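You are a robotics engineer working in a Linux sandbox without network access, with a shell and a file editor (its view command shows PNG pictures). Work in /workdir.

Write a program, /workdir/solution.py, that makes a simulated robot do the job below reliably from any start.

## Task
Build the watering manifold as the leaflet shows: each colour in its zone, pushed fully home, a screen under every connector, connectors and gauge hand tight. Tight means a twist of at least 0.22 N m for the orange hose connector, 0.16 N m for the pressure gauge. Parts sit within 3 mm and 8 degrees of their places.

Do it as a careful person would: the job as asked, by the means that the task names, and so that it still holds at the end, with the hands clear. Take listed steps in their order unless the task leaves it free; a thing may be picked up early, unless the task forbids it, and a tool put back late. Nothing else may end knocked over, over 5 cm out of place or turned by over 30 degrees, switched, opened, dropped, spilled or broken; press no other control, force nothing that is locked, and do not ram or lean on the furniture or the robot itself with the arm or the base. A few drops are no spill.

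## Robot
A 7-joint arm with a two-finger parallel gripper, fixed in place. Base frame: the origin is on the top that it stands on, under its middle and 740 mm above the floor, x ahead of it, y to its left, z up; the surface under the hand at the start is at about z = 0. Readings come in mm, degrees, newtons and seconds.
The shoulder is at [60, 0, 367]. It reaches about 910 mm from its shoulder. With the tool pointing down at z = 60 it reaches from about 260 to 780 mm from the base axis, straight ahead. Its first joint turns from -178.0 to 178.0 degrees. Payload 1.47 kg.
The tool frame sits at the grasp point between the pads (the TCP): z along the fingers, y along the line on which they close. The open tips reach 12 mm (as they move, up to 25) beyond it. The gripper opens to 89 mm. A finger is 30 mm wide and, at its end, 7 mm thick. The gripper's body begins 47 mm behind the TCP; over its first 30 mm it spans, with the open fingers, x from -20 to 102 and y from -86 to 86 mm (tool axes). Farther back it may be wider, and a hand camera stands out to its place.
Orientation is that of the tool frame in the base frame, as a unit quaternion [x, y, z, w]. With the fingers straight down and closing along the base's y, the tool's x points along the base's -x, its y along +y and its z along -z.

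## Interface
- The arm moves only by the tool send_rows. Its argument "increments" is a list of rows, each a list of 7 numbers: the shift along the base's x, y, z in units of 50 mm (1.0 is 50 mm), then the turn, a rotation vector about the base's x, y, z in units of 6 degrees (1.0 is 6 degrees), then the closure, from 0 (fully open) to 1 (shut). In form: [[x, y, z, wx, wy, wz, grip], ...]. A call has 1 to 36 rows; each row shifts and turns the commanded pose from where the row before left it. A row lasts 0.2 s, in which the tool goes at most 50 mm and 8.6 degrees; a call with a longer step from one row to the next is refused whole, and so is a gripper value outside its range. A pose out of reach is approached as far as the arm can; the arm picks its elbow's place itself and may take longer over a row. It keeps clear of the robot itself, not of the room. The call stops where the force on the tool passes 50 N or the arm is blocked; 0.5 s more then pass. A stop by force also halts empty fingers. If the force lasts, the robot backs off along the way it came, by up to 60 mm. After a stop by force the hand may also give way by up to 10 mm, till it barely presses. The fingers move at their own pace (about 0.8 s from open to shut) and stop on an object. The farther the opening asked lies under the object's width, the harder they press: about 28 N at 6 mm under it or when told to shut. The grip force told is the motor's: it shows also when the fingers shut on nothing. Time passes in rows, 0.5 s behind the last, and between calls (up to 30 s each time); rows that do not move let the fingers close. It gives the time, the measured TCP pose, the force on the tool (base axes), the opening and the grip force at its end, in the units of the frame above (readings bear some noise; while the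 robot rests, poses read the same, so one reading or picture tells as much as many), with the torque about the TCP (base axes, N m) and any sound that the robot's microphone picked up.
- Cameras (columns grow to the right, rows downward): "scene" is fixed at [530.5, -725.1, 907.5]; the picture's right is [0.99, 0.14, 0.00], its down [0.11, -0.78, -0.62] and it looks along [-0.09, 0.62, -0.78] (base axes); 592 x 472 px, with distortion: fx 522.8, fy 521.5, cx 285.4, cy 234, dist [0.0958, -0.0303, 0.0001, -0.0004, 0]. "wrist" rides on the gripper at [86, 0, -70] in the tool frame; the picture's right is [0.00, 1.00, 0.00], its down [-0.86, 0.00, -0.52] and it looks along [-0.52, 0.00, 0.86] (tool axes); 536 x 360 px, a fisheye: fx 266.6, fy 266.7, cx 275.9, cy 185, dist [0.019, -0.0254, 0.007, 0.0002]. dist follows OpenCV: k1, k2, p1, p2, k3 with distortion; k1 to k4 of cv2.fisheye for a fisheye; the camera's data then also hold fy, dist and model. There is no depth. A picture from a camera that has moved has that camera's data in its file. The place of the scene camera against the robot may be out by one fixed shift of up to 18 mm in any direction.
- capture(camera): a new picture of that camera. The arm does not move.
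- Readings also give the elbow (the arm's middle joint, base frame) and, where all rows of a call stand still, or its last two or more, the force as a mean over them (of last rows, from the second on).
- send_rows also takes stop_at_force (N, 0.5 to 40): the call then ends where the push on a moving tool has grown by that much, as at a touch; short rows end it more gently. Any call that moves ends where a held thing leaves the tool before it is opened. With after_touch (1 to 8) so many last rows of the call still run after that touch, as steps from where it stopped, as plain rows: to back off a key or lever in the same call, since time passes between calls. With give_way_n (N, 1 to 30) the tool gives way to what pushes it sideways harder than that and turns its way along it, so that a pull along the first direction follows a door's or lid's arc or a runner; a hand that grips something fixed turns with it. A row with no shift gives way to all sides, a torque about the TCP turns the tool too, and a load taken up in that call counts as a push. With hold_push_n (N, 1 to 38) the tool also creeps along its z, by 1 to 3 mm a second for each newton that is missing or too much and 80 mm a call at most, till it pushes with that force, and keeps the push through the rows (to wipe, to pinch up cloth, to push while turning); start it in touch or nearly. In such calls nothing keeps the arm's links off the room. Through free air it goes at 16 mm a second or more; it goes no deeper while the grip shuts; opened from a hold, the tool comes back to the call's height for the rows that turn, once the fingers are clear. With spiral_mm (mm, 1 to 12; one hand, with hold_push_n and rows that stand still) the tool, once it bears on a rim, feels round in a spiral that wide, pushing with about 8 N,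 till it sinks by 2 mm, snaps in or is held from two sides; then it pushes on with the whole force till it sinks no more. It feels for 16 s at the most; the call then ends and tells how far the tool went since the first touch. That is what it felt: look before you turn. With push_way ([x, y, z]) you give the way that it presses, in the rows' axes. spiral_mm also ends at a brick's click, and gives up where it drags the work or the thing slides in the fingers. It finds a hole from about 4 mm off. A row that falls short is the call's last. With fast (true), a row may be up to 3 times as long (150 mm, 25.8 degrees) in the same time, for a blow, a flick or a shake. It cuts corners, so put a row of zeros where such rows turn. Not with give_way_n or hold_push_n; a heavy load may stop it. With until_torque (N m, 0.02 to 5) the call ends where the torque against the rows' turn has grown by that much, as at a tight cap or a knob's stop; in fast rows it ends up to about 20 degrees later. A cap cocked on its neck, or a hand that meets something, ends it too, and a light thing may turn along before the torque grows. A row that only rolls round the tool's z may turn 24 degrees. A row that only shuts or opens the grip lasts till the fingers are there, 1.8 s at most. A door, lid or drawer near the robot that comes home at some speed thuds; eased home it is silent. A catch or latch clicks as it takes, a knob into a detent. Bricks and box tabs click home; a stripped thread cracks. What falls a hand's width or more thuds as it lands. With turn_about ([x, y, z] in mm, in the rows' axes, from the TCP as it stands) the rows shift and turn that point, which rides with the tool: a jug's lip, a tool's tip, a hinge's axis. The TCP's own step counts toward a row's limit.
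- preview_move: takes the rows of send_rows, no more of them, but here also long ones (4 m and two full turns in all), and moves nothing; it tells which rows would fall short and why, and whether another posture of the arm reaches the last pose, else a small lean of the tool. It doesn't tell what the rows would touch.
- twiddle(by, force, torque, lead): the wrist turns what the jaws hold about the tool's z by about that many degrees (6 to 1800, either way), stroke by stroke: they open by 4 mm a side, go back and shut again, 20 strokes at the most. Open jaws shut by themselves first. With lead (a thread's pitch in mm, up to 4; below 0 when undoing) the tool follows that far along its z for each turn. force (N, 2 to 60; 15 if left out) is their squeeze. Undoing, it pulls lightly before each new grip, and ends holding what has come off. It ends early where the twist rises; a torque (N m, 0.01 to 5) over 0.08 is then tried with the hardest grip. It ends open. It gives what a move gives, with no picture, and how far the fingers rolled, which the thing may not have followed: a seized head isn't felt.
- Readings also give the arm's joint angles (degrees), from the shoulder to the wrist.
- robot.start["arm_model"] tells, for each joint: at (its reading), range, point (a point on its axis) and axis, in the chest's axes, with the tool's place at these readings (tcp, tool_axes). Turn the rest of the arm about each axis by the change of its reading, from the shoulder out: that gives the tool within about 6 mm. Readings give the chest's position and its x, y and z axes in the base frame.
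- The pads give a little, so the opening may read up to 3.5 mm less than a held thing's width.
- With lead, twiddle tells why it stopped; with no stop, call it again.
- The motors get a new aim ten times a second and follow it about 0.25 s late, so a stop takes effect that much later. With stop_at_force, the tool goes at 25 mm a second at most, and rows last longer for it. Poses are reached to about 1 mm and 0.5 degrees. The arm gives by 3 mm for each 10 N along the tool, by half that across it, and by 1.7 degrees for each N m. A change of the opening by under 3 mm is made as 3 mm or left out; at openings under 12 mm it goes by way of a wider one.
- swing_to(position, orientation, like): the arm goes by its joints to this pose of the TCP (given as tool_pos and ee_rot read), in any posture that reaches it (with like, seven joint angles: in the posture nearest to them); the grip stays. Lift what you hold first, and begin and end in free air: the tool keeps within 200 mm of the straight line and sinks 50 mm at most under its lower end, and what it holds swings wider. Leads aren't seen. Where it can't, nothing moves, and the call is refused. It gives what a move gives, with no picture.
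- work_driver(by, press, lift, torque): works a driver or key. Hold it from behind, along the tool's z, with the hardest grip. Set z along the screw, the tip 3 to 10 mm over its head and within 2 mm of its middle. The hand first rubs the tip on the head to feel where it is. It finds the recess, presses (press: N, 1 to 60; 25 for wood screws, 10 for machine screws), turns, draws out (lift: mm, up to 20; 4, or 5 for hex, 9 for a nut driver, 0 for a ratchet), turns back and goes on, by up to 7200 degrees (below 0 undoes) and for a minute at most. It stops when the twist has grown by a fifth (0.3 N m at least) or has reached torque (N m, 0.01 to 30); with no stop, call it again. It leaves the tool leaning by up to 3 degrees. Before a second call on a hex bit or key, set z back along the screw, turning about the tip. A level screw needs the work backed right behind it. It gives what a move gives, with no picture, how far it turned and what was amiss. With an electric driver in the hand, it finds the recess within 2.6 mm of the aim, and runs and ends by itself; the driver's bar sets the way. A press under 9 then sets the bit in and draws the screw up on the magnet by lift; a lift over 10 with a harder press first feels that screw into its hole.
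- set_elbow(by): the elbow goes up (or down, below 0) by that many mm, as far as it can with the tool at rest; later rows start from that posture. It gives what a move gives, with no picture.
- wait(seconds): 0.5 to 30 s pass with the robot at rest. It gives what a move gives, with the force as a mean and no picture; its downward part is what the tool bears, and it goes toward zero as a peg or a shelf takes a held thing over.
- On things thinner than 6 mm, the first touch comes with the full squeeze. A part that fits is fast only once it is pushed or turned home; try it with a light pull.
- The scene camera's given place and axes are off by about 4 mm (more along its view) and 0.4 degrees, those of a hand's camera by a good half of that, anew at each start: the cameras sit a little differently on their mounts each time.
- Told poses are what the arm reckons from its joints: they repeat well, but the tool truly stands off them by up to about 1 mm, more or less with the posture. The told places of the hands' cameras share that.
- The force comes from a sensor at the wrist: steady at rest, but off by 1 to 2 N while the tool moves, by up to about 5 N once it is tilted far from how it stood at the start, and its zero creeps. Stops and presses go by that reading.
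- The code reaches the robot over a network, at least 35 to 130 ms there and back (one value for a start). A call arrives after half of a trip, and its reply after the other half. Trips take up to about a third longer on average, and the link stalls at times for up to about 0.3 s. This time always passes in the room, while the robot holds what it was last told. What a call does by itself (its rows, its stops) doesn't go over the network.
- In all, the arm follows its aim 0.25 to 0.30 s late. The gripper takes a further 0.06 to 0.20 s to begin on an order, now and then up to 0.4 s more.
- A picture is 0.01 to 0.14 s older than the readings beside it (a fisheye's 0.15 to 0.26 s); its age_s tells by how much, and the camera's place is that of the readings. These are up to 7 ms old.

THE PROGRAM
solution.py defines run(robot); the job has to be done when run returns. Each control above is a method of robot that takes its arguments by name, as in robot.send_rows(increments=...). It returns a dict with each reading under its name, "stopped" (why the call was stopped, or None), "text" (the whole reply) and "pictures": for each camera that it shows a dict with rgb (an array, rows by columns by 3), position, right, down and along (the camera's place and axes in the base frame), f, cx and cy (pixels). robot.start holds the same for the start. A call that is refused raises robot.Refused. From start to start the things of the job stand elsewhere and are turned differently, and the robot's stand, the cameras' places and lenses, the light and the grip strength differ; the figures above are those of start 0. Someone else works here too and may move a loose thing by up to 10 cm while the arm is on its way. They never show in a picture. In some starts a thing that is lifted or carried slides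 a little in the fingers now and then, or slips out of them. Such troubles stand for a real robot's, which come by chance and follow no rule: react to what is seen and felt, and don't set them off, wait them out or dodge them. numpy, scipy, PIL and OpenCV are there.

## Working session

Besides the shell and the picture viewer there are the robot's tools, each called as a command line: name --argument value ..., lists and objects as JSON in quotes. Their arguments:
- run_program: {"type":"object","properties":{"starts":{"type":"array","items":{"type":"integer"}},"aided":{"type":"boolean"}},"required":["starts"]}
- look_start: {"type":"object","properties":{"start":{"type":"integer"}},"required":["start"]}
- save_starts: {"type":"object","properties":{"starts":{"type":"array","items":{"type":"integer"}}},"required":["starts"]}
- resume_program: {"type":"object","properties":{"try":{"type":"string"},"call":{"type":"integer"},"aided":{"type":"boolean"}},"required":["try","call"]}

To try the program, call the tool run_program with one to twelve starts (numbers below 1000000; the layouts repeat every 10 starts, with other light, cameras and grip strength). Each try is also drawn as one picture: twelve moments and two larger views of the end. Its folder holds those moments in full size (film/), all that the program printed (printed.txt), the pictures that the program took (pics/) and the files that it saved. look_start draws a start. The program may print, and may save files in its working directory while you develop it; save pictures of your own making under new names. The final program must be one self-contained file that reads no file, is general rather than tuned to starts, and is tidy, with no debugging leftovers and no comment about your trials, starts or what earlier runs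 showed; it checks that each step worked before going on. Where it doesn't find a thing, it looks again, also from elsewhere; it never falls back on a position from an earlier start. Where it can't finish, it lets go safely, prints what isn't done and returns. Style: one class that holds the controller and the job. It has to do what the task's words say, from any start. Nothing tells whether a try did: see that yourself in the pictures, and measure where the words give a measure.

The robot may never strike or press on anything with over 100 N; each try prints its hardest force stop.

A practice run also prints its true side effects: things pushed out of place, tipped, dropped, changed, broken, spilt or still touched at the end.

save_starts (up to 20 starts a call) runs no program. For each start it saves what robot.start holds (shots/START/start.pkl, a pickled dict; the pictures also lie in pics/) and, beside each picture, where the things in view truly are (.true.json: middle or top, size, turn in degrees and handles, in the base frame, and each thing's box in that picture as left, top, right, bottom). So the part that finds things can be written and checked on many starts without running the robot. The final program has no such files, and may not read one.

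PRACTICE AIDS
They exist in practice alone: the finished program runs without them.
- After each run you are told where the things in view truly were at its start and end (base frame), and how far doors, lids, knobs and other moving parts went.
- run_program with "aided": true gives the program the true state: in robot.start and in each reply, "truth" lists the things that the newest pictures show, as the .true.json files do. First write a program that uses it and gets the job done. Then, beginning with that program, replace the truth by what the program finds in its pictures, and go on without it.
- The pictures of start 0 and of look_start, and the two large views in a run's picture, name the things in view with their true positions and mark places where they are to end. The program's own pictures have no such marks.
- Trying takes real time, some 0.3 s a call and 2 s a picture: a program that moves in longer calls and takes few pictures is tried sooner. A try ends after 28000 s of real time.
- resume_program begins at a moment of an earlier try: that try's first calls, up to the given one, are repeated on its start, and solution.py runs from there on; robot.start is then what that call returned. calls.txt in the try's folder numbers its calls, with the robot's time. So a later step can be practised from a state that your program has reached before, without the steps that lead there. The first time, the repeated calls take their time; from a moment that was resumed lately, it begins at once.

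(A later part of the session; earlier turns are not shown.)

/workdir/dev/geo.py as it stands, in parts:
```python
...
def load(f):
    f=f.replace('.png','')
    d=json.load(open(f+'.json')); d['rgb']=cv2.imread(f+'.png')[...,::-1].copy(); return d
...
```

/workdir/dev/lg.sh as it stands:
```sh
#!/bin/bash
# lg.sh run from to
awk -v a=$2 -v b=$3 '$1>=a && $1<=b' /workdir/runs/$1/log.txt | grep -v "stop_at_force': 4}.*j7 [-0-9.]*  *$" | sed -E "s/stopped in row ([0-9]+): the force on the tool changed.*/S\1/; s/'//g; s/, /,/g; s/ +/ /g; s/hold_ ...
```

```bash
cd /workdir; grep -E "LEANT|SHORT|DEVIATES|JUMP|thud|crack" runs/071_*/log.txt | cut -c10-230; echo; dev/lg.sh 071_start566 560 800 170 | grep -v "^.\{14,22\}: " | grep -v "stop_at_force': 4} .*  $" | head -90; dev/lg.sh 071_start588 440 480 170
```

```text
start500/log.txt:  77  140.7      JUMP [ -34.3   42.4   21.9   97.6  -20.9   43.2 -112.2] [9.9, 45.3, -29.9, 96.0, 29.0, 46.2, 117.0] [634.1, -157.1, 108.0]
start500/log.txt:  93  171.3      JUMP [-28.3  41.7  15.2  96.5 -14.7  43.7 -66. ] [7.7, 44.7, -27.5, 95.7, 26.8, 46.3, 122.0] [634.1, -156.9, 108.7]
start500/log.txt:  96  182.3      JUMP [  9.2  45.3 -29.4  95.6  28.7  46.8 131. ] [-33.1, 43.1, 20.9, 96.5, -20.7, 44.0, -98.6] [634.1, -156.6, 105.8]
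start500/log.txt: 101  189.6      JUMP [-33.1  42.8  20.9  96.5 -20.5  44.4 -98.6] [7.9, 44.9, -27.8, 95.6, 27.4, 46.5, 118.1] [634.2, -157.2, 108.1]
start500/log.txt: 104  200.1      JUMP [  9.4  45.5 -29.6  95.5  29.2  47.  127.1] [-29.5, 42.2, 16.6, 96.8, -16.7, 43.0, -84.2] [634.5, -156.6, 105.8]
start500/log.txt: 109  207.9      JUMP [-29.7  42.3  16.9  95.9 -16.2  44.7 -84.7] [9.4, 45.2, -29.4, 95.9, 28.4, 46.4, 120.8] [633.8, -157.1, 108.4]
start500/log.txt: 112  219.3      JUMP [ 10.9  45.9 -31.2  95.7  30.1  47.  129.8] [-28.8, 42.2, 15.9, 96.2, -15.2, 43.8, -82.8] [635.1, -156.4, 107.2]
start500/log.txt: 117  226.3      JUMP [-28.7  41.5  15.6  97.  -15.4  43.2 -82.4] [9.0, 45.4, -29.3, 95.3, 29.0, 47.4, 119.9] [633.9, -157.2, 108.9]
start500/log.txt: 120  236.2      JUMP [ 10.3  45.9 -31.1  95.2  30.8  47.8 128.7] [-28.5, 42.0, 15.3, 96.8, -14.9, 42.9, -82.9] [634.8, -157.2, 106.6]
start500/log.txt: 125  243.4      JUMP [-28.3  41.8  15.3  96.3 -14.9  44.  -82.8] [7.3, 44.5, -26.8, 95.9, 26.1, 45.9, 104.6] [634.0, -157.0, 108.5]
start500/log.txt: 128  253.6      JUMP [  8.6  45.  -28.5  95.7  27.7  46.4 112.8] [-17.4, 41.0, 2.5, 96.9, -2.7, 42.2, -27.7] [634.1, -156.5, 105.4]
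start500/log.txt: 832 1302.0        DEVIATES [  9.6   0.4 -21.1 129.1  -1.   57.6 117.6] [29.4, 0.5, -41.1, 129.1, -0.7, 57.6, 117.1]
start500/log.txt:1024 1649.6      JUMP [-13.7   8.7   8.9 129.1  -2.9  41.7 -92.5] [8.6, 9.0, -13.8, 129.5, 2.5, 40.7, 155.7] [521.0, -42.6, 199.4]
start500/log.txt:1043 1684.6      JUMP [-10.6   9.8   5.1 128.8  -1.3  41.1 -94.4] [12.5, 10.9, -18.2, 128.2, 5.4, 41.9, 143.2] [521.5, -44.2, 193.1]
start500/log.txt:1046 1697.6      JUMP [ 13.5  10.8 -19.3 128.4   5.8  41.6 152.8] [-13.9, 10.4, 8.4, 128.8, -2.1, 40.8, -121.4] [521.0, -44.5, 191.1]
start500/log.txt:1051 1705.0      JUMP [ -13.9   10.1    8.4  128.4   -2.1   41.8 -121.5] [10.0, 10.7, -15.7, 128.4, 4.3, 41.5, 123.6] [521.6, -44.2, 192.7]
start500/log.txt:1054 1715.3      JUMP [ 11.1  10.8 -16.7 128.8   4.7  41.1 133.5] [-14.2, 10.6, 8.8, 128.7, -2.6, 40.9, -121.5] [520.9, -44.3, 189.9]
start500/log.txt:1059 1722.4      JUMP [ -14.2   10.1    8.8  128.5   -2.5   41.5 -121.9] [9.6, 10.5, -15.3, 128.7, 4.4, 41.2, 122.8] [521.1, -44.4, 192.4]
start500/log.txt:1062 1733.4      JUMP [ 10.6  10.6 -16.3 128.7   4.7  41.1 132.6] [-14.8, 10.5, 9.2, 129.0, -2.5, 40.6, -122.0] [520.9, -44.9, 190.0]
start500/log.txt:1191 1932.8      JUMP [-28.8  17.9  18.7 115.   -7.5  46.6 -91. ] [5.4, 19.9, -18.5, 111.9, 9.8, 50.2, 147.2] [577.4, -102.4, 213.5]
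start500/log.txt:1208 1965.5      JUMP [-24.9  19.4  14.9 113.1  -6.6  48.2 -81.9] [7.4, 20.1, -19.9, 113.0, 9.1, 48.4, 137.1] [577.1, -101.0, 207.6]
start500/log.txt:1211 1976.7      JUMP [  8.9  20.3 -21.5 113.1   9.9  48.4 146.7] [-25.5, 20.0, 15.5, 113.0, -7.2, 48.0, -101.5] [577.7, -101.1, 205.3]
start500/log.txt:1216 1983.8      JUMP [ -25.4   19.8   15.5  112.9   -7.    48.3 -101.4] [9.5, 20.8, -22.1, 112.6, 10.4, 48.7, 135.6] [578.2, -100.6, 206.7]
start500/log.txt:1219 1995.9      JUMP [ 11.   21.  -23.8 112.7  11.2  48.7 145.2] [-24.2, 19.9, 14.1, 113.3, -6.4, 47.4, -103.1] [577.7, -100.6, 204.1]
start500/log.txt:1224 2003.3      JUMP [ -24.    19.3   14.1  113.2   -6.6   47.9 -103. ] [10.4, 20.8, -23.2, 112.6, 11.1, 48.9, 134.1] [577.7, -100.9, 207.3]
start500/log.txt:1227 2014.7      JUMP [ 11.9  20.9 -24.8 112.9  12.   48.6 143.6] [-23.1, 19.6, 13.1, 113.6, -6.3, 47.0, -103.5] [578.1, -100.5, 205.0]
start511/log.txt:  76  142.2      JUMP [-30.4  41.6  17.   97.5 -14.7  42.5 -77.7] [11.9, 46.0, -32.0, 96.3, 30.5, 45.9, 133.1] [634.5, -157.0, 107.5]
start511/log.txt:  93  172.4      JUMP [-27.   41.4  13.7  96.7 -12.7  43.3 -67.5] [9.3, 45.5, -29.5, 95.2, 28.2, 47.4, 122.8] [633.9, -157.2, 108.9]
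start511/log.txt:  96  181.9      JUMP [ 10.7  46.1 -31.3  95.1  30.1  47.9 131.7] [-32.0, 43.1, 19.6, 95.9, -18.9, 44.2, -98.7] [635.7, -157.4, 106.8]
start511/log.txt: 101  189.7      JUMP [-31.8  42.8  19.5  95.8 -18.9  45.  -98.7] [9.2, 45.3, -29.1, 95.6, 28.4, 46.4, 118.7] [635.0, -156.4, 108.6]
start511/log.txt: 104  200.0      JUMP [ 10.6  45.9 -31.   95.5  30.2  47.  127.8] [-28.7, 42.5, 15.9, 95.9, -15.5, 43.7, -84.0] [636.4, -157.2, 106.6]
start511/log.txt: 109  207.1      JUMP [-28.9  42.   15.9  96.2 -15.3  44.1 -84.1] [9.7, 45.5, -29.9, 95.5, 28.9, 46.8, 120.6] [634.7, -157.0, 108.5]
start511/log.txt: 112  217.8      JUMP [ 11.2  46.2 -31.7  95.4  30.8  47.4 129.7] [-28.3, 42.4, 15.2, 96.0, -14.8, 43.7, -82.3] [635.1, -157.5, 105.7]
start511/log.txt: 117  224.6      JUMP [-28.4  42.   15.4  95.9 -14.6  44.5 -82.8] [10.3, 45.6, -30.4, 95.7, 29.2, 46.8, 121.6] [634.3, -157.0, 108.9]
start511/log.txt: 120  235.3      JUMP [ 11.7  46.2 -32.2  95.5  31.   47.4 130.5] [-31.0, 42.9, 18.5, 95.6, -18.4, 44.6, -99.5] [635.7, -158.4, 107.5]
start511/log.txt: 125  242.5      JUMP [-31.2  42.6  18.7  95.8 -17.9  44.8 -99.6] [7.9, 44.6, -27.4, 95.9, 26.9, 45.9, 106.9] [635.0, -156.3, 108.8]
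start511/log.txt: 128  254.2      JUMP [  9.2  45.2 -29.2  95.7  28.5  46.4 115.3] [-16.8, 41.2, 2.0, 96.3, -2.1, 42.8, -25.6] [635.2, -155.7, 106.0]
start511/log.txt:1003 1601.4      JUMP [ -10.3    7.5    4.4  131.1    0.4   39.2 -101.3] [11.9, 10.5, -18.5, 127.1, 7.3, 44.1, 153.3] [521.5, -45.8, 199.9]
start511/log.txt:1022 1636.8      JUMP [-11.2  10.    5.9 128.4  -2.   41.7 -94.4] [11.9, 10.6, -17.7, 128.6, 5.3, 41.4, 142.2] [520.7, -44.4, 193.3]
start511/log.txt:1025 1647.1      JUMP [ 13.1  10.6 -18.8 128.7   5.4  41.4 152.4] [-14.3, 10.5, 9.0, 128.7, -2.7, 41.0, -121.7] [520.8, -44.2, 191.0]
start511/log.txt:1030 1654.4      JUMP [ -14.4   10.1    8.9  128.4   -2.6   41.6 -121.8] [9.4, 10.6, -15.1, 128.3, 4.4, 41.6, 122.7] [521.9, -44.0, 193.7]
start511/log.txt:1033 1664.9      JUMP [ 10.4  10.6 -16.1 128.4   4.7  41.6 132.5] [-14.8, 10.4, 9.3, 128.8, -2.7, 40.8, -122.2] [520.7, -45.6, 190.8]
start511/log.txt:1037 1671.2      JUMP [ -14.8   10.     9.3  128.6   -2.5   41.4 -122. ] [9.4, 10.6, -15.0, 128.3, 4.1, 41.6, 122.9] [521.5, -43.7, 193.0]
start511/log.txt:1040 1681.9      JUMP [ 10.4  10.7 -16.  128.4   4.5  41.6 132.6] [-15.3, 10.6, 9.8, 128.8, -2.6, 40.6, -122.6] [521.2, -44.9, 190.1]
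start511/log.txt:1187 1903.1      JUMP [-22.3  18.3  12.7 113.3  -5.9  48.4 -85.8] [11.3, 20.5, -23.6, 111.9, 9.9, 49.9, 148.9] [579.8, -98.7, 214.6]
start511/log.txt:1204 1935.1      JUMP [-19.5  19.2   9.  112.8  -3.9  48.3 -83.8] [12.7, 21.2, -25.5, 112.5, 11.8, 49.1, 137.2] [578.1, -100.0, 207.6]
start511/log.txt:1207 1947.2      JUMP [ 14.   21.5 -27.1 112.4  12.9  49.3 146.3] [-21.7, 20.0, 11.4, 112.8, -5.4, 48.0, -101.0] [577.8, -101.6, 204.6]
start511/log.txt:1212 1954.2      JUMP [ -21.8   19.5   11.5  112.6   -5.1   48.6 -101.3] [12.5, 21.1, -25.5, 112.5, 12.4, 48.9, 135.9] [578.4, -100.7, 208.0]
start511/log.txt:1215 1966.1      JUMP [ 14.1  21.5 -27.2 112.4  13.1  49.1 145.2] [-21.5, 19.7, 11.3, 113.1, -5.5, 47.7, -101.8] [578.0, -101.3, 205.3]
start511/log.txt:1220 1973.2      JUMP [ -21.9   19.4   11.5  112.8   -4.8   48.4 -102.6] [12.9, 21.3, -25.8, 112.5, 12.0, 49.1, 135.5] [577.8, -100.7, 207.3]
start511/log.txt:1223 1983.9      JUMP [ 14.5  21.5 -27.5 112.6  12.8  49.1 145.3] [-21.6, 19.7, 11.2, 113.2, -5.1, 47.6, -102.7] [577.2, -101.8, 204.7]
start522/log.txt: 689 1171.0        DEVIATES [ -26.5  -23.5   12.8  159.7   25.8   50.9 -123.6] [-30.6, 3.2, 18.6, 161.3, 36.1, 23.0, -137.3]
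start522/log.txt: 980 1683.5      JUMP [ -5.   19.8  12.3 117.5  -6.6  41.4 -83.1] [30.6, 22.2, -25.3, 116.1, 14.5, 43.6, 144.8] [578.2, 62.0, 182.8]
start522/log.txt: 998 1720.3      JUMP [ -9.8  22.6  17.6 114.7  -9.4  44.1 -91.5] [27.5, 23.6, -22.0, 114.4, 12.4, 44.5, 132.7] [580.9, 62.5, 176.4]
start522/log.txt:1001 1731.0      JUMP [ 29.2  23.8 -23.8 114.5  13.4  44.5 142. ] [-12.0, 23.4, 19.9, 114.8, -11.1, 43.6, -101.3] [581.3, 62.0, 173.9]
start522/log.txt:1006 1738.7      JUMP [ -11.8   22.9   19.9  114.5  -11.2   44.5 -101. ] [26.7, 23.1, -21.1, 114.8, 11.7, 44.1, 131.8] [580.7, 62.9, 177.8]
start522/log.txt:1009 1749.5      JUMP [ 28.3  23.3 -22.8 114.8  12.7  44.2 141.1] [-12.4, 23.3, 20.5, 114.9, -11.7, 43.7, -102.2] [580.1, 63.6, 174.6]
start522/log.txt:1014 1757.4      JUMP [ -12.6   23.1   20.7  114.4  -11.2   44.8 -102.9] [26.7, 23.1, -20.9, 114.8, 11.0, 43.9, 131.9] [580.9, 63.0, 177.2]
start522/log.txt:1017 1768.2      JUMP [ 28.3  23.3 -22.6 114.8  12.   44.  141.2] [-12.6, 23.5, 20.7, 114.6, -11.7, 44.3, -102.4] [580.0, 62.3, 174.8]
start522/log.txt:1136 1960.9      JUMP [ -40.6    7.4   48.5  135.    -8.7   38.3 -120.1] [-12.8, 6.1, 20.6, 134.2, -2.3, 39.0, 134.8] [497.7, 61.1, 196.1]
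start522/log.txt:1146 1980.7      DEVIATES [-34.9   1.2  42.2 115.5 -13.3  48.4  62.2] [-12.4, 0.9, 19.5, 115.6, -12.4, 48.1, 61.6]
start522/log.txt:1155 1997.5      JUMP [-66.2  30.1  76.9 130.1 -39.6  50.  -83.3] [-26.8, 9.2, 35.1, 132.5, -8.5, 40.4, 125.6] [500.5, 62.6, 190.7]
start522/log.txt:1158 2008.1      JUMP [-25.5   8.9  33.8 132.6  -8.1  40.2 135.2] [-61.7, 23.7, 71.2, 131.1, -32.5, 45.8, -107.2] [500.8, 62.8, 189.0]
start522/log.txt:1162 2014.8      JUMP [ -62.8   23.4   72.2  131.1  -31.7   45.9 -108. ] [-21.3, 8.8, 29.5, 132.2, -6.5, 40.5, 123.5] [501.1, 62.8, 191.0]
start522/log.txt:1165 2025.9      JUMP [-20.1   8.7  28.3 132.3  -6.2  40.5 133.4] [-52.4, 15.8, 61.0, 132.1, -21.1, 41.8, -115.9] [501.1, 63.1, 189.5]
start522/log.txt:1170 2033.9      JUMP [ -53.2   15.1   61.8  132.   -19.7   42.3 -116.9] [-16.0, 8.4, 24.3, 132.2, -5.3, 40.6, 122.7] [501.0, 63.0, 191.6]
start522/log.txt:1173 2044.6      JUMP [-14.9   8.4  23.2 132.3  -5.1  40.4 132.4] [-41.8, 11.7, 50.1, 132.7, -13.7, 40.3, -121.5] [500.5, 62.9, 189.6]
start522/log.txt:1275 2221.3      JUMP [ 24.  -10.9 -15.  149.6  -3.6  39.3 -91.7] [-1.5, -9.8, 10.8, 148.6, 4.1, 40.8, 153.8] [418.3, 59.8, 210.5]
start533/log.txt: 100  164.7      JUMP [-35.6  43.9  24.2  95.5 -24.1  46.1 -74.8] [4.5, 43.4, -23.4, 96.6, 23.3, 44.3, 130.6] [633.7, -158.2, 108.0]
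start533/log.txt: 118  196.5      JUMP [-31.4  42.4  18.8  96.3 -17.8  44.4 -78.8] [7.3, 44.6, -27.0, 95.7, 26.0, 46.2, 120.8] [633.8, -158.3, 108.5]
start533/log.txt: 121  206.9      JUMP [  8.7  45.1 -28.8  95.6  27.8  46.6 129.6] [-30.5, 42.4, 17.8, 96.5, -17.3, 43.7, -82.6] [634.0, -157.3, 106.8]
start533/log.txt: 126  213.9      JUMP [-30.6  42.2  17.8  96.5 -17.2  44.  -82.6] [8.2, 45.1, -28.2, 95.5, 27.4, 46.6, 120.2] [634.0, -158.4, 108.1]
start533/log.txt: 129  224.9      JUMP [  9.6  45.7 -30.1  95.4  29.2  47.1 129.1] [-29.8, 42.5, 16.7, 96.3, -16.0, 43.8, -83.1] [633.3, -158.8, 105.4]
start533/log.txt: 134  231.9      JUMP [-29.5  42.   16.5  96.5 -16.2  43.8 -82.6] [8.7, 45.2, -28.9, 95.6, 28.4, 46.7, 120.0] [633.8, -158.3, 107.9]
start533/log.txt: 137  242.4      JUMP [ 10.2  45.8 -30.8  95.5  30.3  47.1 129.1] [-28.6, 42.2, 15.6, 96.5, -15.7, 43.4, -82.4] [634.1, -157.5, 105.9]
start533/log.txt: 142  249.4      JUMP [-29.4  41.9  16.1  96.5 -14.9  43.7 -83.2] [9.6, 45.8, -30.0, 94.9, 28.8, 47.5, 121.3] [634.8, -157.9, 108.8]
start533/log.txt: 145  261.0      JUMP [ 10.9  46.4 -31.8  94.8  30.6  48.1 130.2] [-31.7, 43.0, 19.1, 96.1, -18.6, 44.0, -99.7] [634.7, -158.3, 105.6]
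start533/log.txt: 150  268.1      JUMP [ -31.8   42.4   19.2   96.6  -18.6   44.  -100. ] [6.5, 44.4, -26.1, 95.7, 25.3, 46.0, 100.9] [633.6, -158.4, 107.9]
start533/log.txt: 153  279.1      JUMP [  7.8  44.9 -27.8  95.6  27.   46.4 109. ] [-18.2, 40.9, 3.3, 97.0, -3.7, 42.0, -31.5] [634.3, -158.4, 106.0]
start533/log.txt:1198 1928.7      JUMP [-17.    8.9  12.  129.3  -3.4  41.1 -90.9] [6.5, 10.0, -12.1, 128.0, 3.2, 42.3, 154.5] [523.0, -43.6, 198.6]
start533/log.txt:1217 1965.5      JUMP [-10.6   9.7   5.1 129.   -1.1  40.9 -94.5] [12.4, 10.9, -18.2, 128.2, 5.3, 41.9, 142.9] [520.9, -44.9, 192.9]
start533/log.txt:1220 1977.3      JUMP [ 13.6  10.9 -19.2 128.7   5.6  41.1 152.8] [-13.7, 10.3, 8.3, 128.8, -2.0, 40.8, -121.8] [521.3, -43.9, 191.7]
start533/log.txt:1225 1984.6      JUMP [ -13.6    9.8    8.1  129.1   -2.5   40.7 -121.3] [10.0, 10.9, -15.9, 128.2, 5.2, 41.7, 122.4] [521.6, -45.0, 192.4]
start533/log.txt:1228 1996.0      JUMP [ 11.1  10.9 -17.  128.4   5.3  41.5 132.2] [-14.1, 10.4, 8.7, 129.0, -2.8, 40.5, -121.7] [520.6, -44.9, 190.0]
start533/log.txt:1233 2003.2      JUMP [ -14.2   10.1    8.8  128.5   -2.5   41.5 -122.2] [9.5, 10.5, -15.4, 128.5, 4.5, 41.4, 122.6] [521.0, -45.2, 192.8]
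start533/log.txt:1236 2016.6      JUMP [ 10.5  10.6 -16.4 128.6   4.8  41.4 132. ] [-14.4, 10.4, 9.0, 128.8, -2.4, 40.8, -122.6] [521.1, -44.4, 191.4]
start533/log.txt:1349 2190.3      JUMP [ -24.9   19.8   15.5  111.3   -7.2   50.9 -104.4] [11.4, 19.8, -22.9, 113.3, 6.9, 48.2, 146.4] [577.9, -98.3, 212.7]
start533/log.txt:1365 2223.0      JUMP [-21.5  19.5  11.2 112.8  -5.1  48.4 -82.1] [10.5, 20.8, -23.3, 112.9, 10.7, 48.2, 136.6] [577.9, -101.7, 206.3]
start533/log.txt:1368 2233.2      JUMP [ 12.1  21.3 -24.9 113.2  11.7  47.8 146.2] [-23.5, 19.8, 13.2, 113.4, -6.0, 47.3, -101.9] [577.0, -101.3, 203.6]
start533/log.txt:1373 2240.4      JUMP [ -23.5   19.4   13.3  113.1   -5.8   48.1 -101.9] [11.3, 20.9, -24.2, 112.9, 11.0, 48.6, 136.3] [577.1, -101.9, 206.9]
start533/log.txt:1376 2252.8      JUMP [ 12.8  21.1 -25.8 112.9  11.9  48.6 145.7] [-22.6, 19.5, 12.4, 113.5, -5.5, 47.2, -102.5] [577.3, -101.1, 205.6]
start533/log.txt:1381 2259.9      JUMP [ -22.4   19.6   12.3  112.9   -5.8   48.2 -102.3] [12.0, 21.3, -25.0, 112.6, 11.9, 48.9, 135.1] [577.4, -101.7, 206.0]
start533/log.txt:1384 2272.1      JUMP [ 13.5  21.4 -26.6 112.8  12.7  48.7 144.5] [-22.2, 19.8, 11.9, 113.3, -5.4, 47.3, -102.9] [577.3, -101.4, 203.3]
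start544/log.txt: 100  187.0      JUMP [-87.   53.9  24.6  78.  -24.3  53.1 -80.1] [-51.7, 54.6, -25.7, 77.4, 25.3, 54.1, 134.0] [285.4, -609.0, 105.6]
start544/log.txt: 119  220.6      JUMP [-81.7  51.8  16.7  78.7 -16.8  51.6 -75.5] [-50.2, 55.2, -28.1, 76.8, 28.4, 55.0, 124.1] [287.6, -610.4, 108.6]
start544/log.txt: 122  231.0      JUMP [-49.1  55.7 -29.9  76.8  30.2  55.4 133. ] [-82.3, 52.7, 17.7, 78.3, -18.2, 51.7, -101.6] [284.7, -609.9, 103.8]
start544/log.txt: 127  238.5      JUMP [ -82.6   52.    18.    78.7  -17.7   51.8 -101.8] [-48.3, 56.0, -31.3, 76.7, 31.5, 56.1, 122.1] [286.5, -610.1, 108.9]
start544/log.txt: 130  250.1      JUMP [-47.3  56.5 -32.9  76.7  33.2  56.5 131. ] [-81.3, 52.0, 15.8, 78.9, -15.4, 51.1, -103.5] [284.6, -608.7, 104.7]
start544/log.txt: 135  257.3      JUMP [ -80.7   51.5   15.4   78.8  -15.7   51.3 -103. ] [-47.3, 56.4, -32.8, 76.9, 33.2, 56.3, 121.0] [286.5, -609.8, 109.0]
< truncated lines 101-143 >
....1]
start555/log.txt:1056 1717.2      JUMP [ 35.4  18.  -29.2 121.3  12.8  43.9 147.7] [-0.6, 15.8, 8.3, 121.7, -3.4, 42.7, -100.9] [550.6, 63.2, 188.7]
start555/log.txt:1061 1724.3      JUMP [  -0.6   15.6    8.2  121.2   -3.4   43.8 -101.1] [30.4, 16.9, -23.7, 121.5, 9.1, 43.4, 138.8] [550.5, 63.3, 190.3]
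start555/log.txt:1064 1735.7      JUMP [ 31.8  16.9 -25.2 121.8   9.9  43.  148.4] [-3.5, 16.0, 11.3, 121.7, -5.0, 42.8, -101.1] [550.6, 62.8, 188.2]
start555/log.txt:1069 1742.8      JUMP [  -3.7   15.6   11.4  121.5   -4.6   43.4 -101.6] [27.4, 16.4, -20.8, 121.6, 8.4, 43.5, 138.8] [549.8, 62.7, 190.7]
start555/log.txt:1072 1753.8      JUMP [ 28.8  16.6 -22.2 121.6   8.9  43.4 148.3] [-5.6, 16.1, 13.4, 121.6, -5.6, 43.0, -101.4] [550.0, 63.1, 188.7]
start555/log.txt:1146 1856.7      JUMP [ 10.1  18.6  -2.7 122.8   1.2  38.3  34.5] [-12.4, 20.1, 20.1, 122.1, -10.1, 39.9, -101.0] [549.9, 62.7, 161.8]
start566/log.txt: 427  808.9        JUMP [ 40.9  26.4  18.7 148.  129.4 -10.8   1.8] [18.3, 21.2, 39.6, 147.8, 138.6, -20.5, -10.6] [227.8, 178.8, 78.2]
start566/log.txt: 589 1069.3        . send {} [574.3, 110.5, 186.9] F [0.0, -0.4, 2.2] T [0.05, 0.07, 0.02] gap 34.3 j7 6.4 thud 
start566/log.txt: 757 1388.5        DEVIATES [-21.2   1.3  23.8 143.3   8.9  20.5 -26.3] [4.9, 1.1, -2.2, 143.1, 10.3, 20.9, -27.2]
start566/log.txt: 758 1390.6        DEVIATES [-24.3   0.5  25.8 149.5  24.6  17.8 -91.2] [3.2, 0.3, -1.6, 149.7, 25.2, 17.6, -91.7]
start566/log.txt: 960 1763.0      JUMP [ -7.2  23.1  20.6 113.4 -11.3  44.9 -84.8] [30.4, 22.7, -19.5, 114.2, 10.9, 43.9, 144.8] [578.1, 111.0, 183.3]
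start566/log.txt: 977 1796.3      JUMP [ -1.7  23.3  14.6 113.3  -8.   44.1 -87.5] [34.5, 25.3, -24.2, 112.2, 14.4, 45.8, 132.7] [580.8, 111.6, 176.8]
start566/log.txt: 980 1806.8      JUMP [ 35.9  25.7 -25.8 112.3  15.7  45.7 141.5] [-5.6, 24.2, 18.9, 113.1, -11.1, 44.1, -99.9] [580.5, 111.7, 175.5]
start566/log.txt: 985 1814.1      JUMP [  -6.1   24.    19.3  112.9  -10.3   44.7 -100.9] [32.9, 24.9, -22.3, 112.4, 12.7, 45.6, 132.8] [580.2, 112.0, 177.3]
start566/log.txt: 988 1825.2      JUMP [ 34.6  25.1 -24.1 112.6  13.6  45.3 142.2] [-7.2, 24.4, 20.7, 113.0, -11.8, 44.4, -101.1] [580.6, 111.7, 176.0]
start566/log.txt: 993 1832.5      JUMP [  -7.    24.5   20.6  112.3  -11.7   45.5 -100.8] [31.8, 24.6, -21.1, 112.7, 12.0, 45.0, 131.8] [580.4, 111.7, 177.2]
start566/log.txt: 996 1845.8      JUMP [ 33.3  25.  -22.8 112.4  13.2  45.4 140.9] [-8.4, 25.0, 21.9, 112.6, -12.7, 44.8, -101.7] [581.4, 112.0, 175.1]
start566/log.txt:1076 1962.1      JUMP [ 20.1  26.3  -8.5 113.9   6.   39.9  57.6] [-4.4, 27.6, 17.4, 113.0, -11.6, 41.7, -70.4] [580.1, 111.7, 148.0]
start566/log.txt:1159 2103.8      DEVIATES [-10.3  -0.3  24.5 122.5  -1.3  58.3 -10.3] [9.2, -0.2, 5.2, 122.5, -1.7, 58.3, -9.9]
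start566/log.txt:1167 2116.6      JUMP [-16.   10.1  30.5 130.7  -8.2  40.7 -84.5] [8.1, 9.2, 6.1, 130.4, -1.2, 40.8, 143.0] [500.3, 112.0, 190.6]
start566/log.txt:1170 2127.9      JUMP [  9.1   9.2   5.1 130.6  -1.2  40.3 152.9] [-15.2, 10.4, 29.4, 130.8, -7.6, 40.2, -123.0] [500.5, 111.0, 189.1]
start566/log.txt:1175 2136.2      JUMP [ -15.    10.5   29.4  130.1   -7.7   41.3 -123.1] [10.2, 9.3, 4.1, 130.2, -0.9, 40.8, 122.4] [501.2, 112.1, 190.0]
start566/log.txt:1178 2149.2      JUMP [ 11.2   9.4   3.1 130.7  -1.1  39.9 132.3] [-12.2, 10.6, 26.5, 130.5, -7.1, 40.3, -123.6] [501.0, 110.9, 187.4]
start566/log.txt:1183 2156.5      JUMP [ -12.3    9.8   26.7  130.6   -6.5   40.9 -124.3] [11.9, 8.9, 2.3, 131.0, -0.8, 40.0, 121.8] [500.2, 111.4, 190.3]
start566/log.txt:1186 2167.6      JUMP [ 12.8   9.    1.5 131.   -0.7  39.9 131.5] [-9.7, 10.0, 24.1, 130.7, -6.3, 40.4, -124.8] [500.1, 111.3, 189.2]
start577/log.txt:  68  116.5      JUMP [  45.7   -7.5  -22.7  171.7   -9.7   15.7 -102.2] [8.6, -7.0, 20.4, 171.7, 8.2, 15.3, 146.2] [289.7, 112.7, 106.2]
start577/log.txt:  85  148.3      JUMP [ 44.3  -7.6 -21.6 172.  -10.8  15.  -87.1] [12.6, -6.9, 16.0, 171.7, 8.0, 15.2, 135.4] [290.1, 113.6, 106.3]
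start577/log.txt:  88  158.1      JUMP [ 11.1  -6.6  17.7 171.7   8.7  15.  145. ] [41.5, -6.7, -17.9, 172.3, -7.8, 13.9, -104.1] [289.2, 112.9, 104.4]
start577/log.txt:  93  165.5      JUMP [  41.2   -7.7  -17.7  172.2   -8.3   15.  -103.6] [7.4, -7.3, 21.9, 171.6, 10.9, 15.7, 133.5] [289.7, 112.6, 106.5]
start577/log.txt:  96  176.4      JUMP [  6.1  -7.4  23.5 171.7  12.   15.6 142.5] [37.9, -6.7, -13.6, 172.3, -5.7, 14.0, -105.8] [289.3, 113.4, 105.0]
start577/log.txt: 100  182.8      JUMP [  37.5   -7.3  -13.5  172.    -6.    15.  -105.6] [4.7, -7.1, 25.3, 171.5, 12.2, 15.4, 132.1] [290.3, 113.7, 106.3]
start577/log.txt: 103  193.9      JUMP [  3.3  -7.2  26.8 171.5  13.   15.4 141.5] [34.6, -6.3, -9.9, 172.1, -4.2, 13.9, -106.8] [289.7, 112.6, 104.2]
start577/log.txt: 107  200.5      JUMP [  34.6   -7.2   -9.7  171.7   -4.5   15.6 -106.4] [1.0, -7.6, 29.6, 171.8, 13.3, 15.2, 132.0] [289.6, 112.8, 106.2]
start577/log.txt: 110  213.4      JUMP [ -0.4  -7.7  31.3 171.7  14.2  15.3 141.2] [33.2, -6.4, -8.2, 171.8, -3.4, 14.7, -107.4] [289.9, 112.8, 104.8]
start577/log.txt: 770 1244.1      JUMP [  -3.4   14.6   17.6  125.    -6.9   41.  -100.8] [29.4, 14.5, -15.8, 125.7, 4.9, 39.7, 150.8] [528.6, 113.8, 182.5]
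start577/log.txt: 786 1277.6      JUMP [   1.3   15.3   12.3  124.7   -4.9   40.3 -103.2] [33.4, 16.6, -20.4, 123.9, 9.2, 41.1, 136.2] [530.9, 113.3, 177.0]
start577/log.txt: 789 1288.8      JUMP [ 35.1  16.8 -22.  123.9   9.5  41.2 146.4] [-1.8, 15.9, 15.5, 125.1, -6.2, 39.3, -102.7] [530.1, 112.9, 174.2]
start577/log.txt: 794 1296.0      JUMP [  -1.6   15.6   15.4  124.6   -6.2   40.6 -102.3] [31.4, 16.2, -18.1, 124.3, 7.4, 40.9, 137.6] [529.9, 113.1, 176.6]
start577/log.txt: 797 1308.4      JUMP [ 32.7  16.3 -19.5 124.4   8.2  40.8 146.9] [-3.5, 16.1, 17.3, 125.0, -7.3, 39.7, -102.0] [529.8, 113.1, 174.5]
start577/log.txt: 802 1315.6      JUMP [  -3.3   15.9   17.2  124.4   -7.3   40.8 -101.7] [29.7, 16.0, -16.5, 124.6, 7.2, 40.3, 137.1] [530.4, 113.4, 176.4]
start577/log.txt: 805 1326.7      JUMP [ 31.2  16.1 -18.  124.6   7.8  40.2 146.9] [-4.6, 16.2, 18.5, 125.0, -8.4, 39.6, -101.3] [529.7, 112.9, 173.9]
start577/log.txt:1064 1762.5      JUMP [  30.1  -17.7  -11.1  155.5   -4.5   41.  -106.6] [-8.0, -18.4, 27.9, 154.4, 13.8, 43.0, 139.1] [369.3, 109.4, 211.6]
start577/log.txt:1080 1795.6      JUMP [ 29.3 -15.4  -9.7 154.7  -3.7  40.9 -82.3] [-3.2, -16.3, 24.3, 154.7, 9.5, 40.9, 138.1] [370.1, 113.0, 204.6]
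start577/log.txt:1083 1806.6      JUMP [ -4.7 -16.6  25.8 154.8  10.6  40.8 147.4] [30.1, -14.9, -10.4, 155.1, -4.2, 39.7, -101.7] [370.1, 113.5, 202.2]
start577/log.txt:1088 1813.8      JUMP [  30.   -15.8  -10.3  155.2   -4.3   40.  -101.5] [-4.6, -16.4, 25.4, 154.7, 11.3, 40.9, 136.1] [370.0, 113.1, 204.1]
start577/log.txt:1091 1825.0      JUMP [ -6.  -16.6  26.9 154.8  12.1  40.9 145.2] [28.6, -15.2, -8.9, 155.6, -3.7, 39.0, -102.3] [370.0, 113.4, 202.1]
start577/log.txt:1096 1832.3      JUMP [  28.5  -15.5   -8.8  154.9   -3.8   40.6 -102.3] [-6.1, -16.6, 27.1, 154.6, 11.8, 41.0, 135.4] [370.4, 113.3, 204.6]
start577/log.txt:1099 1845.0      JUMP [ -7.6 -16.9  28.7 154.6  12.5  41.  144.8] [27.8, -15.0, -8.2, 155.4, -3.4, 39.4, -103.1] [370.0, 112.7, 201.8]
start588/log.txt: 909 1487.9      JUMP [  0.6 -14.9 -19.2 154.9  -6.5  38.8 -87.7] [-31.5, -13.9, 14.4, 154.5, 6.8, 39.4, 150.0] [378.5, -99.2, 199.8]
start588/log.txt: 925 1520.4      JUMP [  0.9 -13.2 -18.4 154.7  -7.   38.3 -86.4] [-27.2, -12.9, 10.9, 155.4, 3.8, 36.9, 139.5] [379.7, -96.9, 192.7]
start588/log.txt: 928 1530.5      JUMP [-28.4 -12.6  12.1 155.3   4.4  36.6 149. ] [2.8, -12.8, -20.5, 154.9, -7.8, 37.4, -101.7] [379.6, -97.4, 190.9]
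start588/log.txt: 933 1538.1      JUMP [   2.9  -13.4  -20.2  154.8   -8.    38.  -101.7] [-27.6, -12.8, 11.4, 155.2, 4.0, 37.2, 139.1] [379.5, -96.1, 192.7]
start588/log.txt: 936 1549.1      JUMP [-28.8 -12.8  12.7 155.4   4.3  36.9 148.8] [2.9, -12.8, -20.4, 154.8, -7.7, 37.6, -102.4] [379.8, -96.5, 191.0]
start588/log.txt: 941 1556.2      JUMP [   2.9  -13.2  -20.7  154.6   -7.2   38.2 -103.1] [-27.5, -12.3, 11.1, 154.7, 3.8, 37.7, 139.0] [380.2, -96.9, 192.4]
start588/log.txt: 944 1566.5      JUMP [-28.6 -12.4  12.3 155.    4.4  37.2 148.5] [3.1, -12.8, -20.8, 154.9, -7.4, 37.5, -103.2] [379.6, -97.4, 191.1]
start588/log.txt:1048 1719.7        JUMP [ 19.9  25.3   9.8 151.1 131.9  -5.9  91.3] [-7.8, 18.9, 35.6, 151.6, 138.4, -16.8, 81.2] [277.7, 62.1, 72.5]
start588/log.txt:1066 1764.1      JUMP [ -4.9 -24.6 -27.6 158.8 -15.8  44.2 -93.8] [-46.7, -22.6, 16.3, 158.8, 10.4, 43.7, 139.5] [321.3, -155.7, 212.7]
start588/log.txt:1084 1797.8      JUMP [  9.3 -27.1 -41.9 158.3 -25.2  45.7 -71.1] [-30.5, -21.3, 0.4, 159.9, -0.3, 41.0, 129.3] [322.7, -153.7, 206.7]
start588/log.txt:1087 1808.5      JUMP [-32.3 -21.3   2.3 159.9   0.7  41.1 138.9] [11.8, -27.9, -44.6, 158.5, -27.6, 45.6, -100.3] [323.4, -153.2, 205.8]
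start588/log.txt:1092 1815.7      JUMP [  11.4  -28.6  -44.3  158.5  -27.7   46.  -100.2] [-32.8, -20.9, 2.6, 159.5, 1.6, 41.6, 125.9] [322.9, -153.4, 206.9]
start588/log.txt:1095 1826.1      JUMP [-34.4 -20.8   4.5 159.6   2.4  41.3 135.3] [9.7, -27.2, -42.7, 158.7, -26.0, 45.0, -103.6] [322.7, -153.4, 205.7]
start588/log.txt:1100 1833.7      JUMP [   9.6  -27.7  -42.4  158.4  -26.    45.8 -103.9] [-34.3, -21.0, 4.4, 159.5, 2.2, 41.6, 124.8] [323.5, -153.4, 207.3]
start588/log.txt:1103 1844.7      JUMP [-35.9 -20.9   6.2 159.5   3.2  41.4 134.1] [8.3, -26.4, -40.9, 158.6, -24.7, 44.7, -105.0] [323.7, -153.5, 205.9]
start599/log.txt: 521  863.0        DEVIATES [ 51.3   0.2  -6.9 158.5 -17.6  59.7 145.6] [29.3, 0.1, 15.3, 158.4, -17.9, 59.8, 145.9]
start599/log.txt: 830 1353.1      JUMP [  -9.9   21.4   17.8  115.6   -9.    44.  -141.9] [28.4, 22.1, -22.6, 115.9, 11.9, 43.4, 103.7] [578.9, 63.0, 181.9]
start599/log.txt: 849 1387.6      JUMP [-12.6  22.8  20.8 114.8 -11.6  44.5 -90.4] [24.8, 22.9, -19.0, 114.8, 10.1, 44.1, 133.2] [580.3, 62.8, 177.3]
start599/log.txt: 852 1397.8      JUMP [ 26.4  23.  -20.6 114.9  11.2  44.  142. ] [-13.7, 23.6, 22.1, 114.7, -12.9, 44.0, -100.9] [580.4, 64.0, 174.4]
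start599/log.txt: 857 1404.9      JUMP [ -14.3   22.9   22.4  115.1  -12.1   44.1 -101.9] [24.8, 22.7, -19.1, 115.0, 10.6, 44.0, 132.2] [579.9, 62.5, 177.4]
start599/log.txt: 860 1415.7      JUMP [ 26.5  22.9 -20.8 115.1  11.6  44.  141.4] [-13.8, 23.3, 22.0, 115.3, -12.4, 43.4, -101.7] [579.6, 63.4, 174.6]
start599/log.txt: 865 1423.1      JUMP [ -13.6   23.1   21.9  114.8  -12.7   44.4 -101.6] [25.1, 22.9, -19.3, 114.9, 10.9, 43.9, 131.3] [580.3, 63.2, 177.0]
start599/log.txt: 868 1433.8      JUMP [ 26.6  23.  -21.  115.1  12.1  43.8 140.5] [-13.6, 23.5, 21.8, 114.9, -12.7, 43.8, -102.3] [580.5, 62.8, 174.3]
start599/log.txt:1021 1663.3      JUMP [ -48.     8.7   55.7  135.    -9.9   38.7 -139.4] [-17.1, 6.2, 25.0, 134.3, -3.7, 39.1, 116.2] [497.2, 60.9, 195.8]
start599/log.txt:1159 1905.7      JUMP [ 18.  -10.7  -8.3 149.7  -2.6  39.5 -91.5] [-6.6, -10.5, 16.5, 149.3, 5.2, 40.1, 153.3] [417.3, 61.7, 210.4]

 562 1027.8 feel 
 564 1031.5 -> 0.2
 565 1032.6 -> 0.2
 565 1032.6 fit screen 0
 565 1032.6 bring screen 0
 565 1032.6 examine screen
 572 1042.0 -> screen M[-313.6 16.3 9.1] tilt 0
 572 1042.0 plan_grasp screen 
 572 1042.0 -> lean 14 b14 s12 w24+15 room 5.5 q [ 3. 54. 5. 82. -6. 30. 0.]
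 572 1042.0 grasp screen 
 584 1058.9 -> gap 11.2
 584 1058.9 carry 0
 588 1069.3 let_go 
 589 1069.3 {} [574.3,110.5,186.9] F [0.0,-0.4,2.2] T [0.05,0.07,0.02] gap 34.3 j7 6.4 thud 
 590 1072.1 press screen 0
 594 1077.0 feel 
 596 1082.9 -> -2.6
 597 1083.9 -> -2.6
 597 1083.9 fit screen 0
 597 1083.9 bring screen 0
 597 1083.9 examine screen
 604 1094.4 -> screen M[ 214.1 -220.6 9.1] tilt 0
 604 1094.4 plan_grasp screen 
 604 1094.4 -> lean 0 b0 s11 w24+15 room 12.1 q [ 62. 14. -1. 147. 1. 19. 88.]
 604 1094.4 grasp screen 
 617 1113.6 -> gap 11.2
 617 1113.6 carry 0
 623 1125.0 let_go 
 625 1127.8 press screen 0
 629 1132.6 feel 
 631 1137.5 -> 0.7
 632 1138.5 -> 0.7
 632 1138.5 fit screen 1
 632 1138.5 bring screen 1
 632 1138.5 examine screen
 639 1147.6 -> screen M[ -55.2 -264.6 9.1] tilt 0
 639 1147.6 plan_grasp screen 
 639 1147.6 -> lean 0 b0 s11 w24+15 room 12.1 q [39. 42. 1. 98. -1. 40. 18.]
 639 1147.6 grasp screen 
 651 1166.6 fit screen 1
 651 1166.6 bring screen 1
 651 1166.6 examine screen
 660 1175.8 -> screen M[ -34. -325.8 9.1] tilt 180
 660 1175.8 plan_grasp screen 
 660 1175.8 -> None
 660 1175.8 plan_grasp screen 
 660 1175.8 -> lean 14 b165 s11 w13+16 room 2.8 q [ 45. 59. 10. 67. -21. 66. -37.]
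 660 1175.8 grasp screen 
 672 1194.5 -> gap 5.5
 672 1194.5 set_down
 672 1194.5 carry 
 676 1205.2 let_go 
 678 1208.0 examine screen
 681 1210.9 hunt screen 
 693 1226.5 hunt screen 
 718 1261.9 -> screen M[-22.3 121.6 7.6] tilt 61
 718 1261.9 plan_grasp screen 
 718 1261.9 -> None
 718 1261.9 plan_grasp screen 
 718 1261.9 -> None
 718 1261.9 plan_pinch screen
 718 1261.9 grasp screen 
 724 1291.0 fit screen 1
 724 1291.0 bring screen 1
 724 1291.0 examine screen
 731 1300.8 -> screen M[ -3.6 117.9 7.6] tilt 61
 731 1300.8 plan_grasp screen 
 731 1300.8 -> None
 731 1300.8 plan_grasp screen 
 731 1300.8 -> None
 731 1300.8 plan_pinch screen
 731 1300.8 grasp screen 
 746 1342.5 fit screen 1
 746 1342.5 bring screen 1
 746 1342.5 examine screen
 754 1354.8 -> screen M[ -3.4 118. 7.6] tilt 61
 754 1354.8 plan_grasp screen 
 754 1354.8 -> None
 754 1354.8 plan_grasp screen 
 754 1354.8 -> None
 754 1354.8 plan_pinch screen
 754 1354.8 grasp screen 
 757 1388.5 DEVIATES [-21.2 1.3 23.8 143.3 8.9 20.5 -26.3] [4.9,1.1,-2.2,143.1,10.3,20.9,-27.2]
 758 1390.6 DEVIATES [-24.3 0.5 25.8 149.5 24.6 17.8 -91.2] [3.2,0.3,-1.6,149.7,25.2,17.6,-91.7]
 766 1403.4 fit screen 1
 766 1403.4 bring screen 1
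 766 1403.4 examine screen
 774 1416.4 -> screen M[ -3.5 117.9 7.6] tilt 61
 774 1416.4 plan_grasp screen 
 774 1416.4 -> None
 440 728.5 : [-0. -0. -0.8 0. 0. 0. ] [436.5,-39.6,186.4] F [-1.6 0.6 18.3] Tz 0.01
 442 730.9 feel 
 444 731.8 {sf: 3} [436.3,-39.6,186.6] F [-0.1,-0.2,1.3] T [0.01,-0.05,0.01] gap 0.0 j7 129.4 S12
 444 734.7 -> 0.1
 445 735.7 -> 0.1
 445 735.7 fit blue valve 1
 445 735.7 bring blue valve 1
 445 735.7 examine blue valve
 452 743.3 -> blue valve M[ -0.1 -194.6 15.8] tilt 90
 452 743.3 plan_grasp blue valve 
 452 743.3 -> lean 20 b89 s0 w33+16 room 6.7 q [ 15. 26. -30. 144. -145. -38. -98.]
 452 743.3 grasp blue valve 
 467 770.6 -> gap 34.0
 467 770.6 carry 0
 467 770.6 !! Setback: the arm cannot get there
 467 770.6 set_down
 467 770.6 carry 
 475 779.0 {sf: 3} [406.5,229.0,52.5] F [0.0,0.0,1.1] T [-0.01,-0.04,0.01] gap 34.0 j7 -109.5 
 476 781.0 {sf: 2} [407.0,228.7,40.2] F [-0.2,0.1,1.9] T [0.03,-0.02,0.01] gap 34.0 j7 -109.0 S15
 476 784.5 let_go 
 478 787.1 fit blue valve 1
 478 787.1 bring blue valve 1
 478 787.1 examine blue valve
```

```bash
cd /workdir && python - <<'E'
import json,glob
for s in (3,13,1003):
    for f in glob.glob(f'shots/{s}/pics/*.true.json'):
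        T=json.load(open(f)); T=T if isinstance(T,list) else T.get('things',T)
        print(s,[(t['centre'],t.get('yaw')) for t in T if 'leaflet' in t['name']])
E
ls runs/071_start566
```

```text
3 []
3 []
13 [([689.0, 99.0, 133.0], -46.0)]
13 [([689.0, 99.0, 133.0], -46.0)]
1003 [([689.0, 99.0, 133.0], -46.0)]
1003 [([689.0, 99.0, 133.0], -46.0)]
calls.txt
film
film.png
log.txt
pics
printed.txt
rec.pkl
solution.py
```

```bash
cd /workdir && cat dev/mk.sh && dev/mk.sh && wc -l solution.py && awk 'length>120{print FILENAME": "FNR": "length}' solution.py; python -m pyflakes solution.py; grep -n "open(\|imwrite\|pickle\|np.save\|np.load\|truth" solution.py
```

```text
#!/bin/bash
cd /workdir; cat src/*.py $@ > solution.py; python3 -m py_compile solution.py && python3 -m pyflakes solution.py 2>/dev/null | head; wc -l solution.py
1683 solution.py
1683 solution.py
python3.13: No module named pyflakes
```

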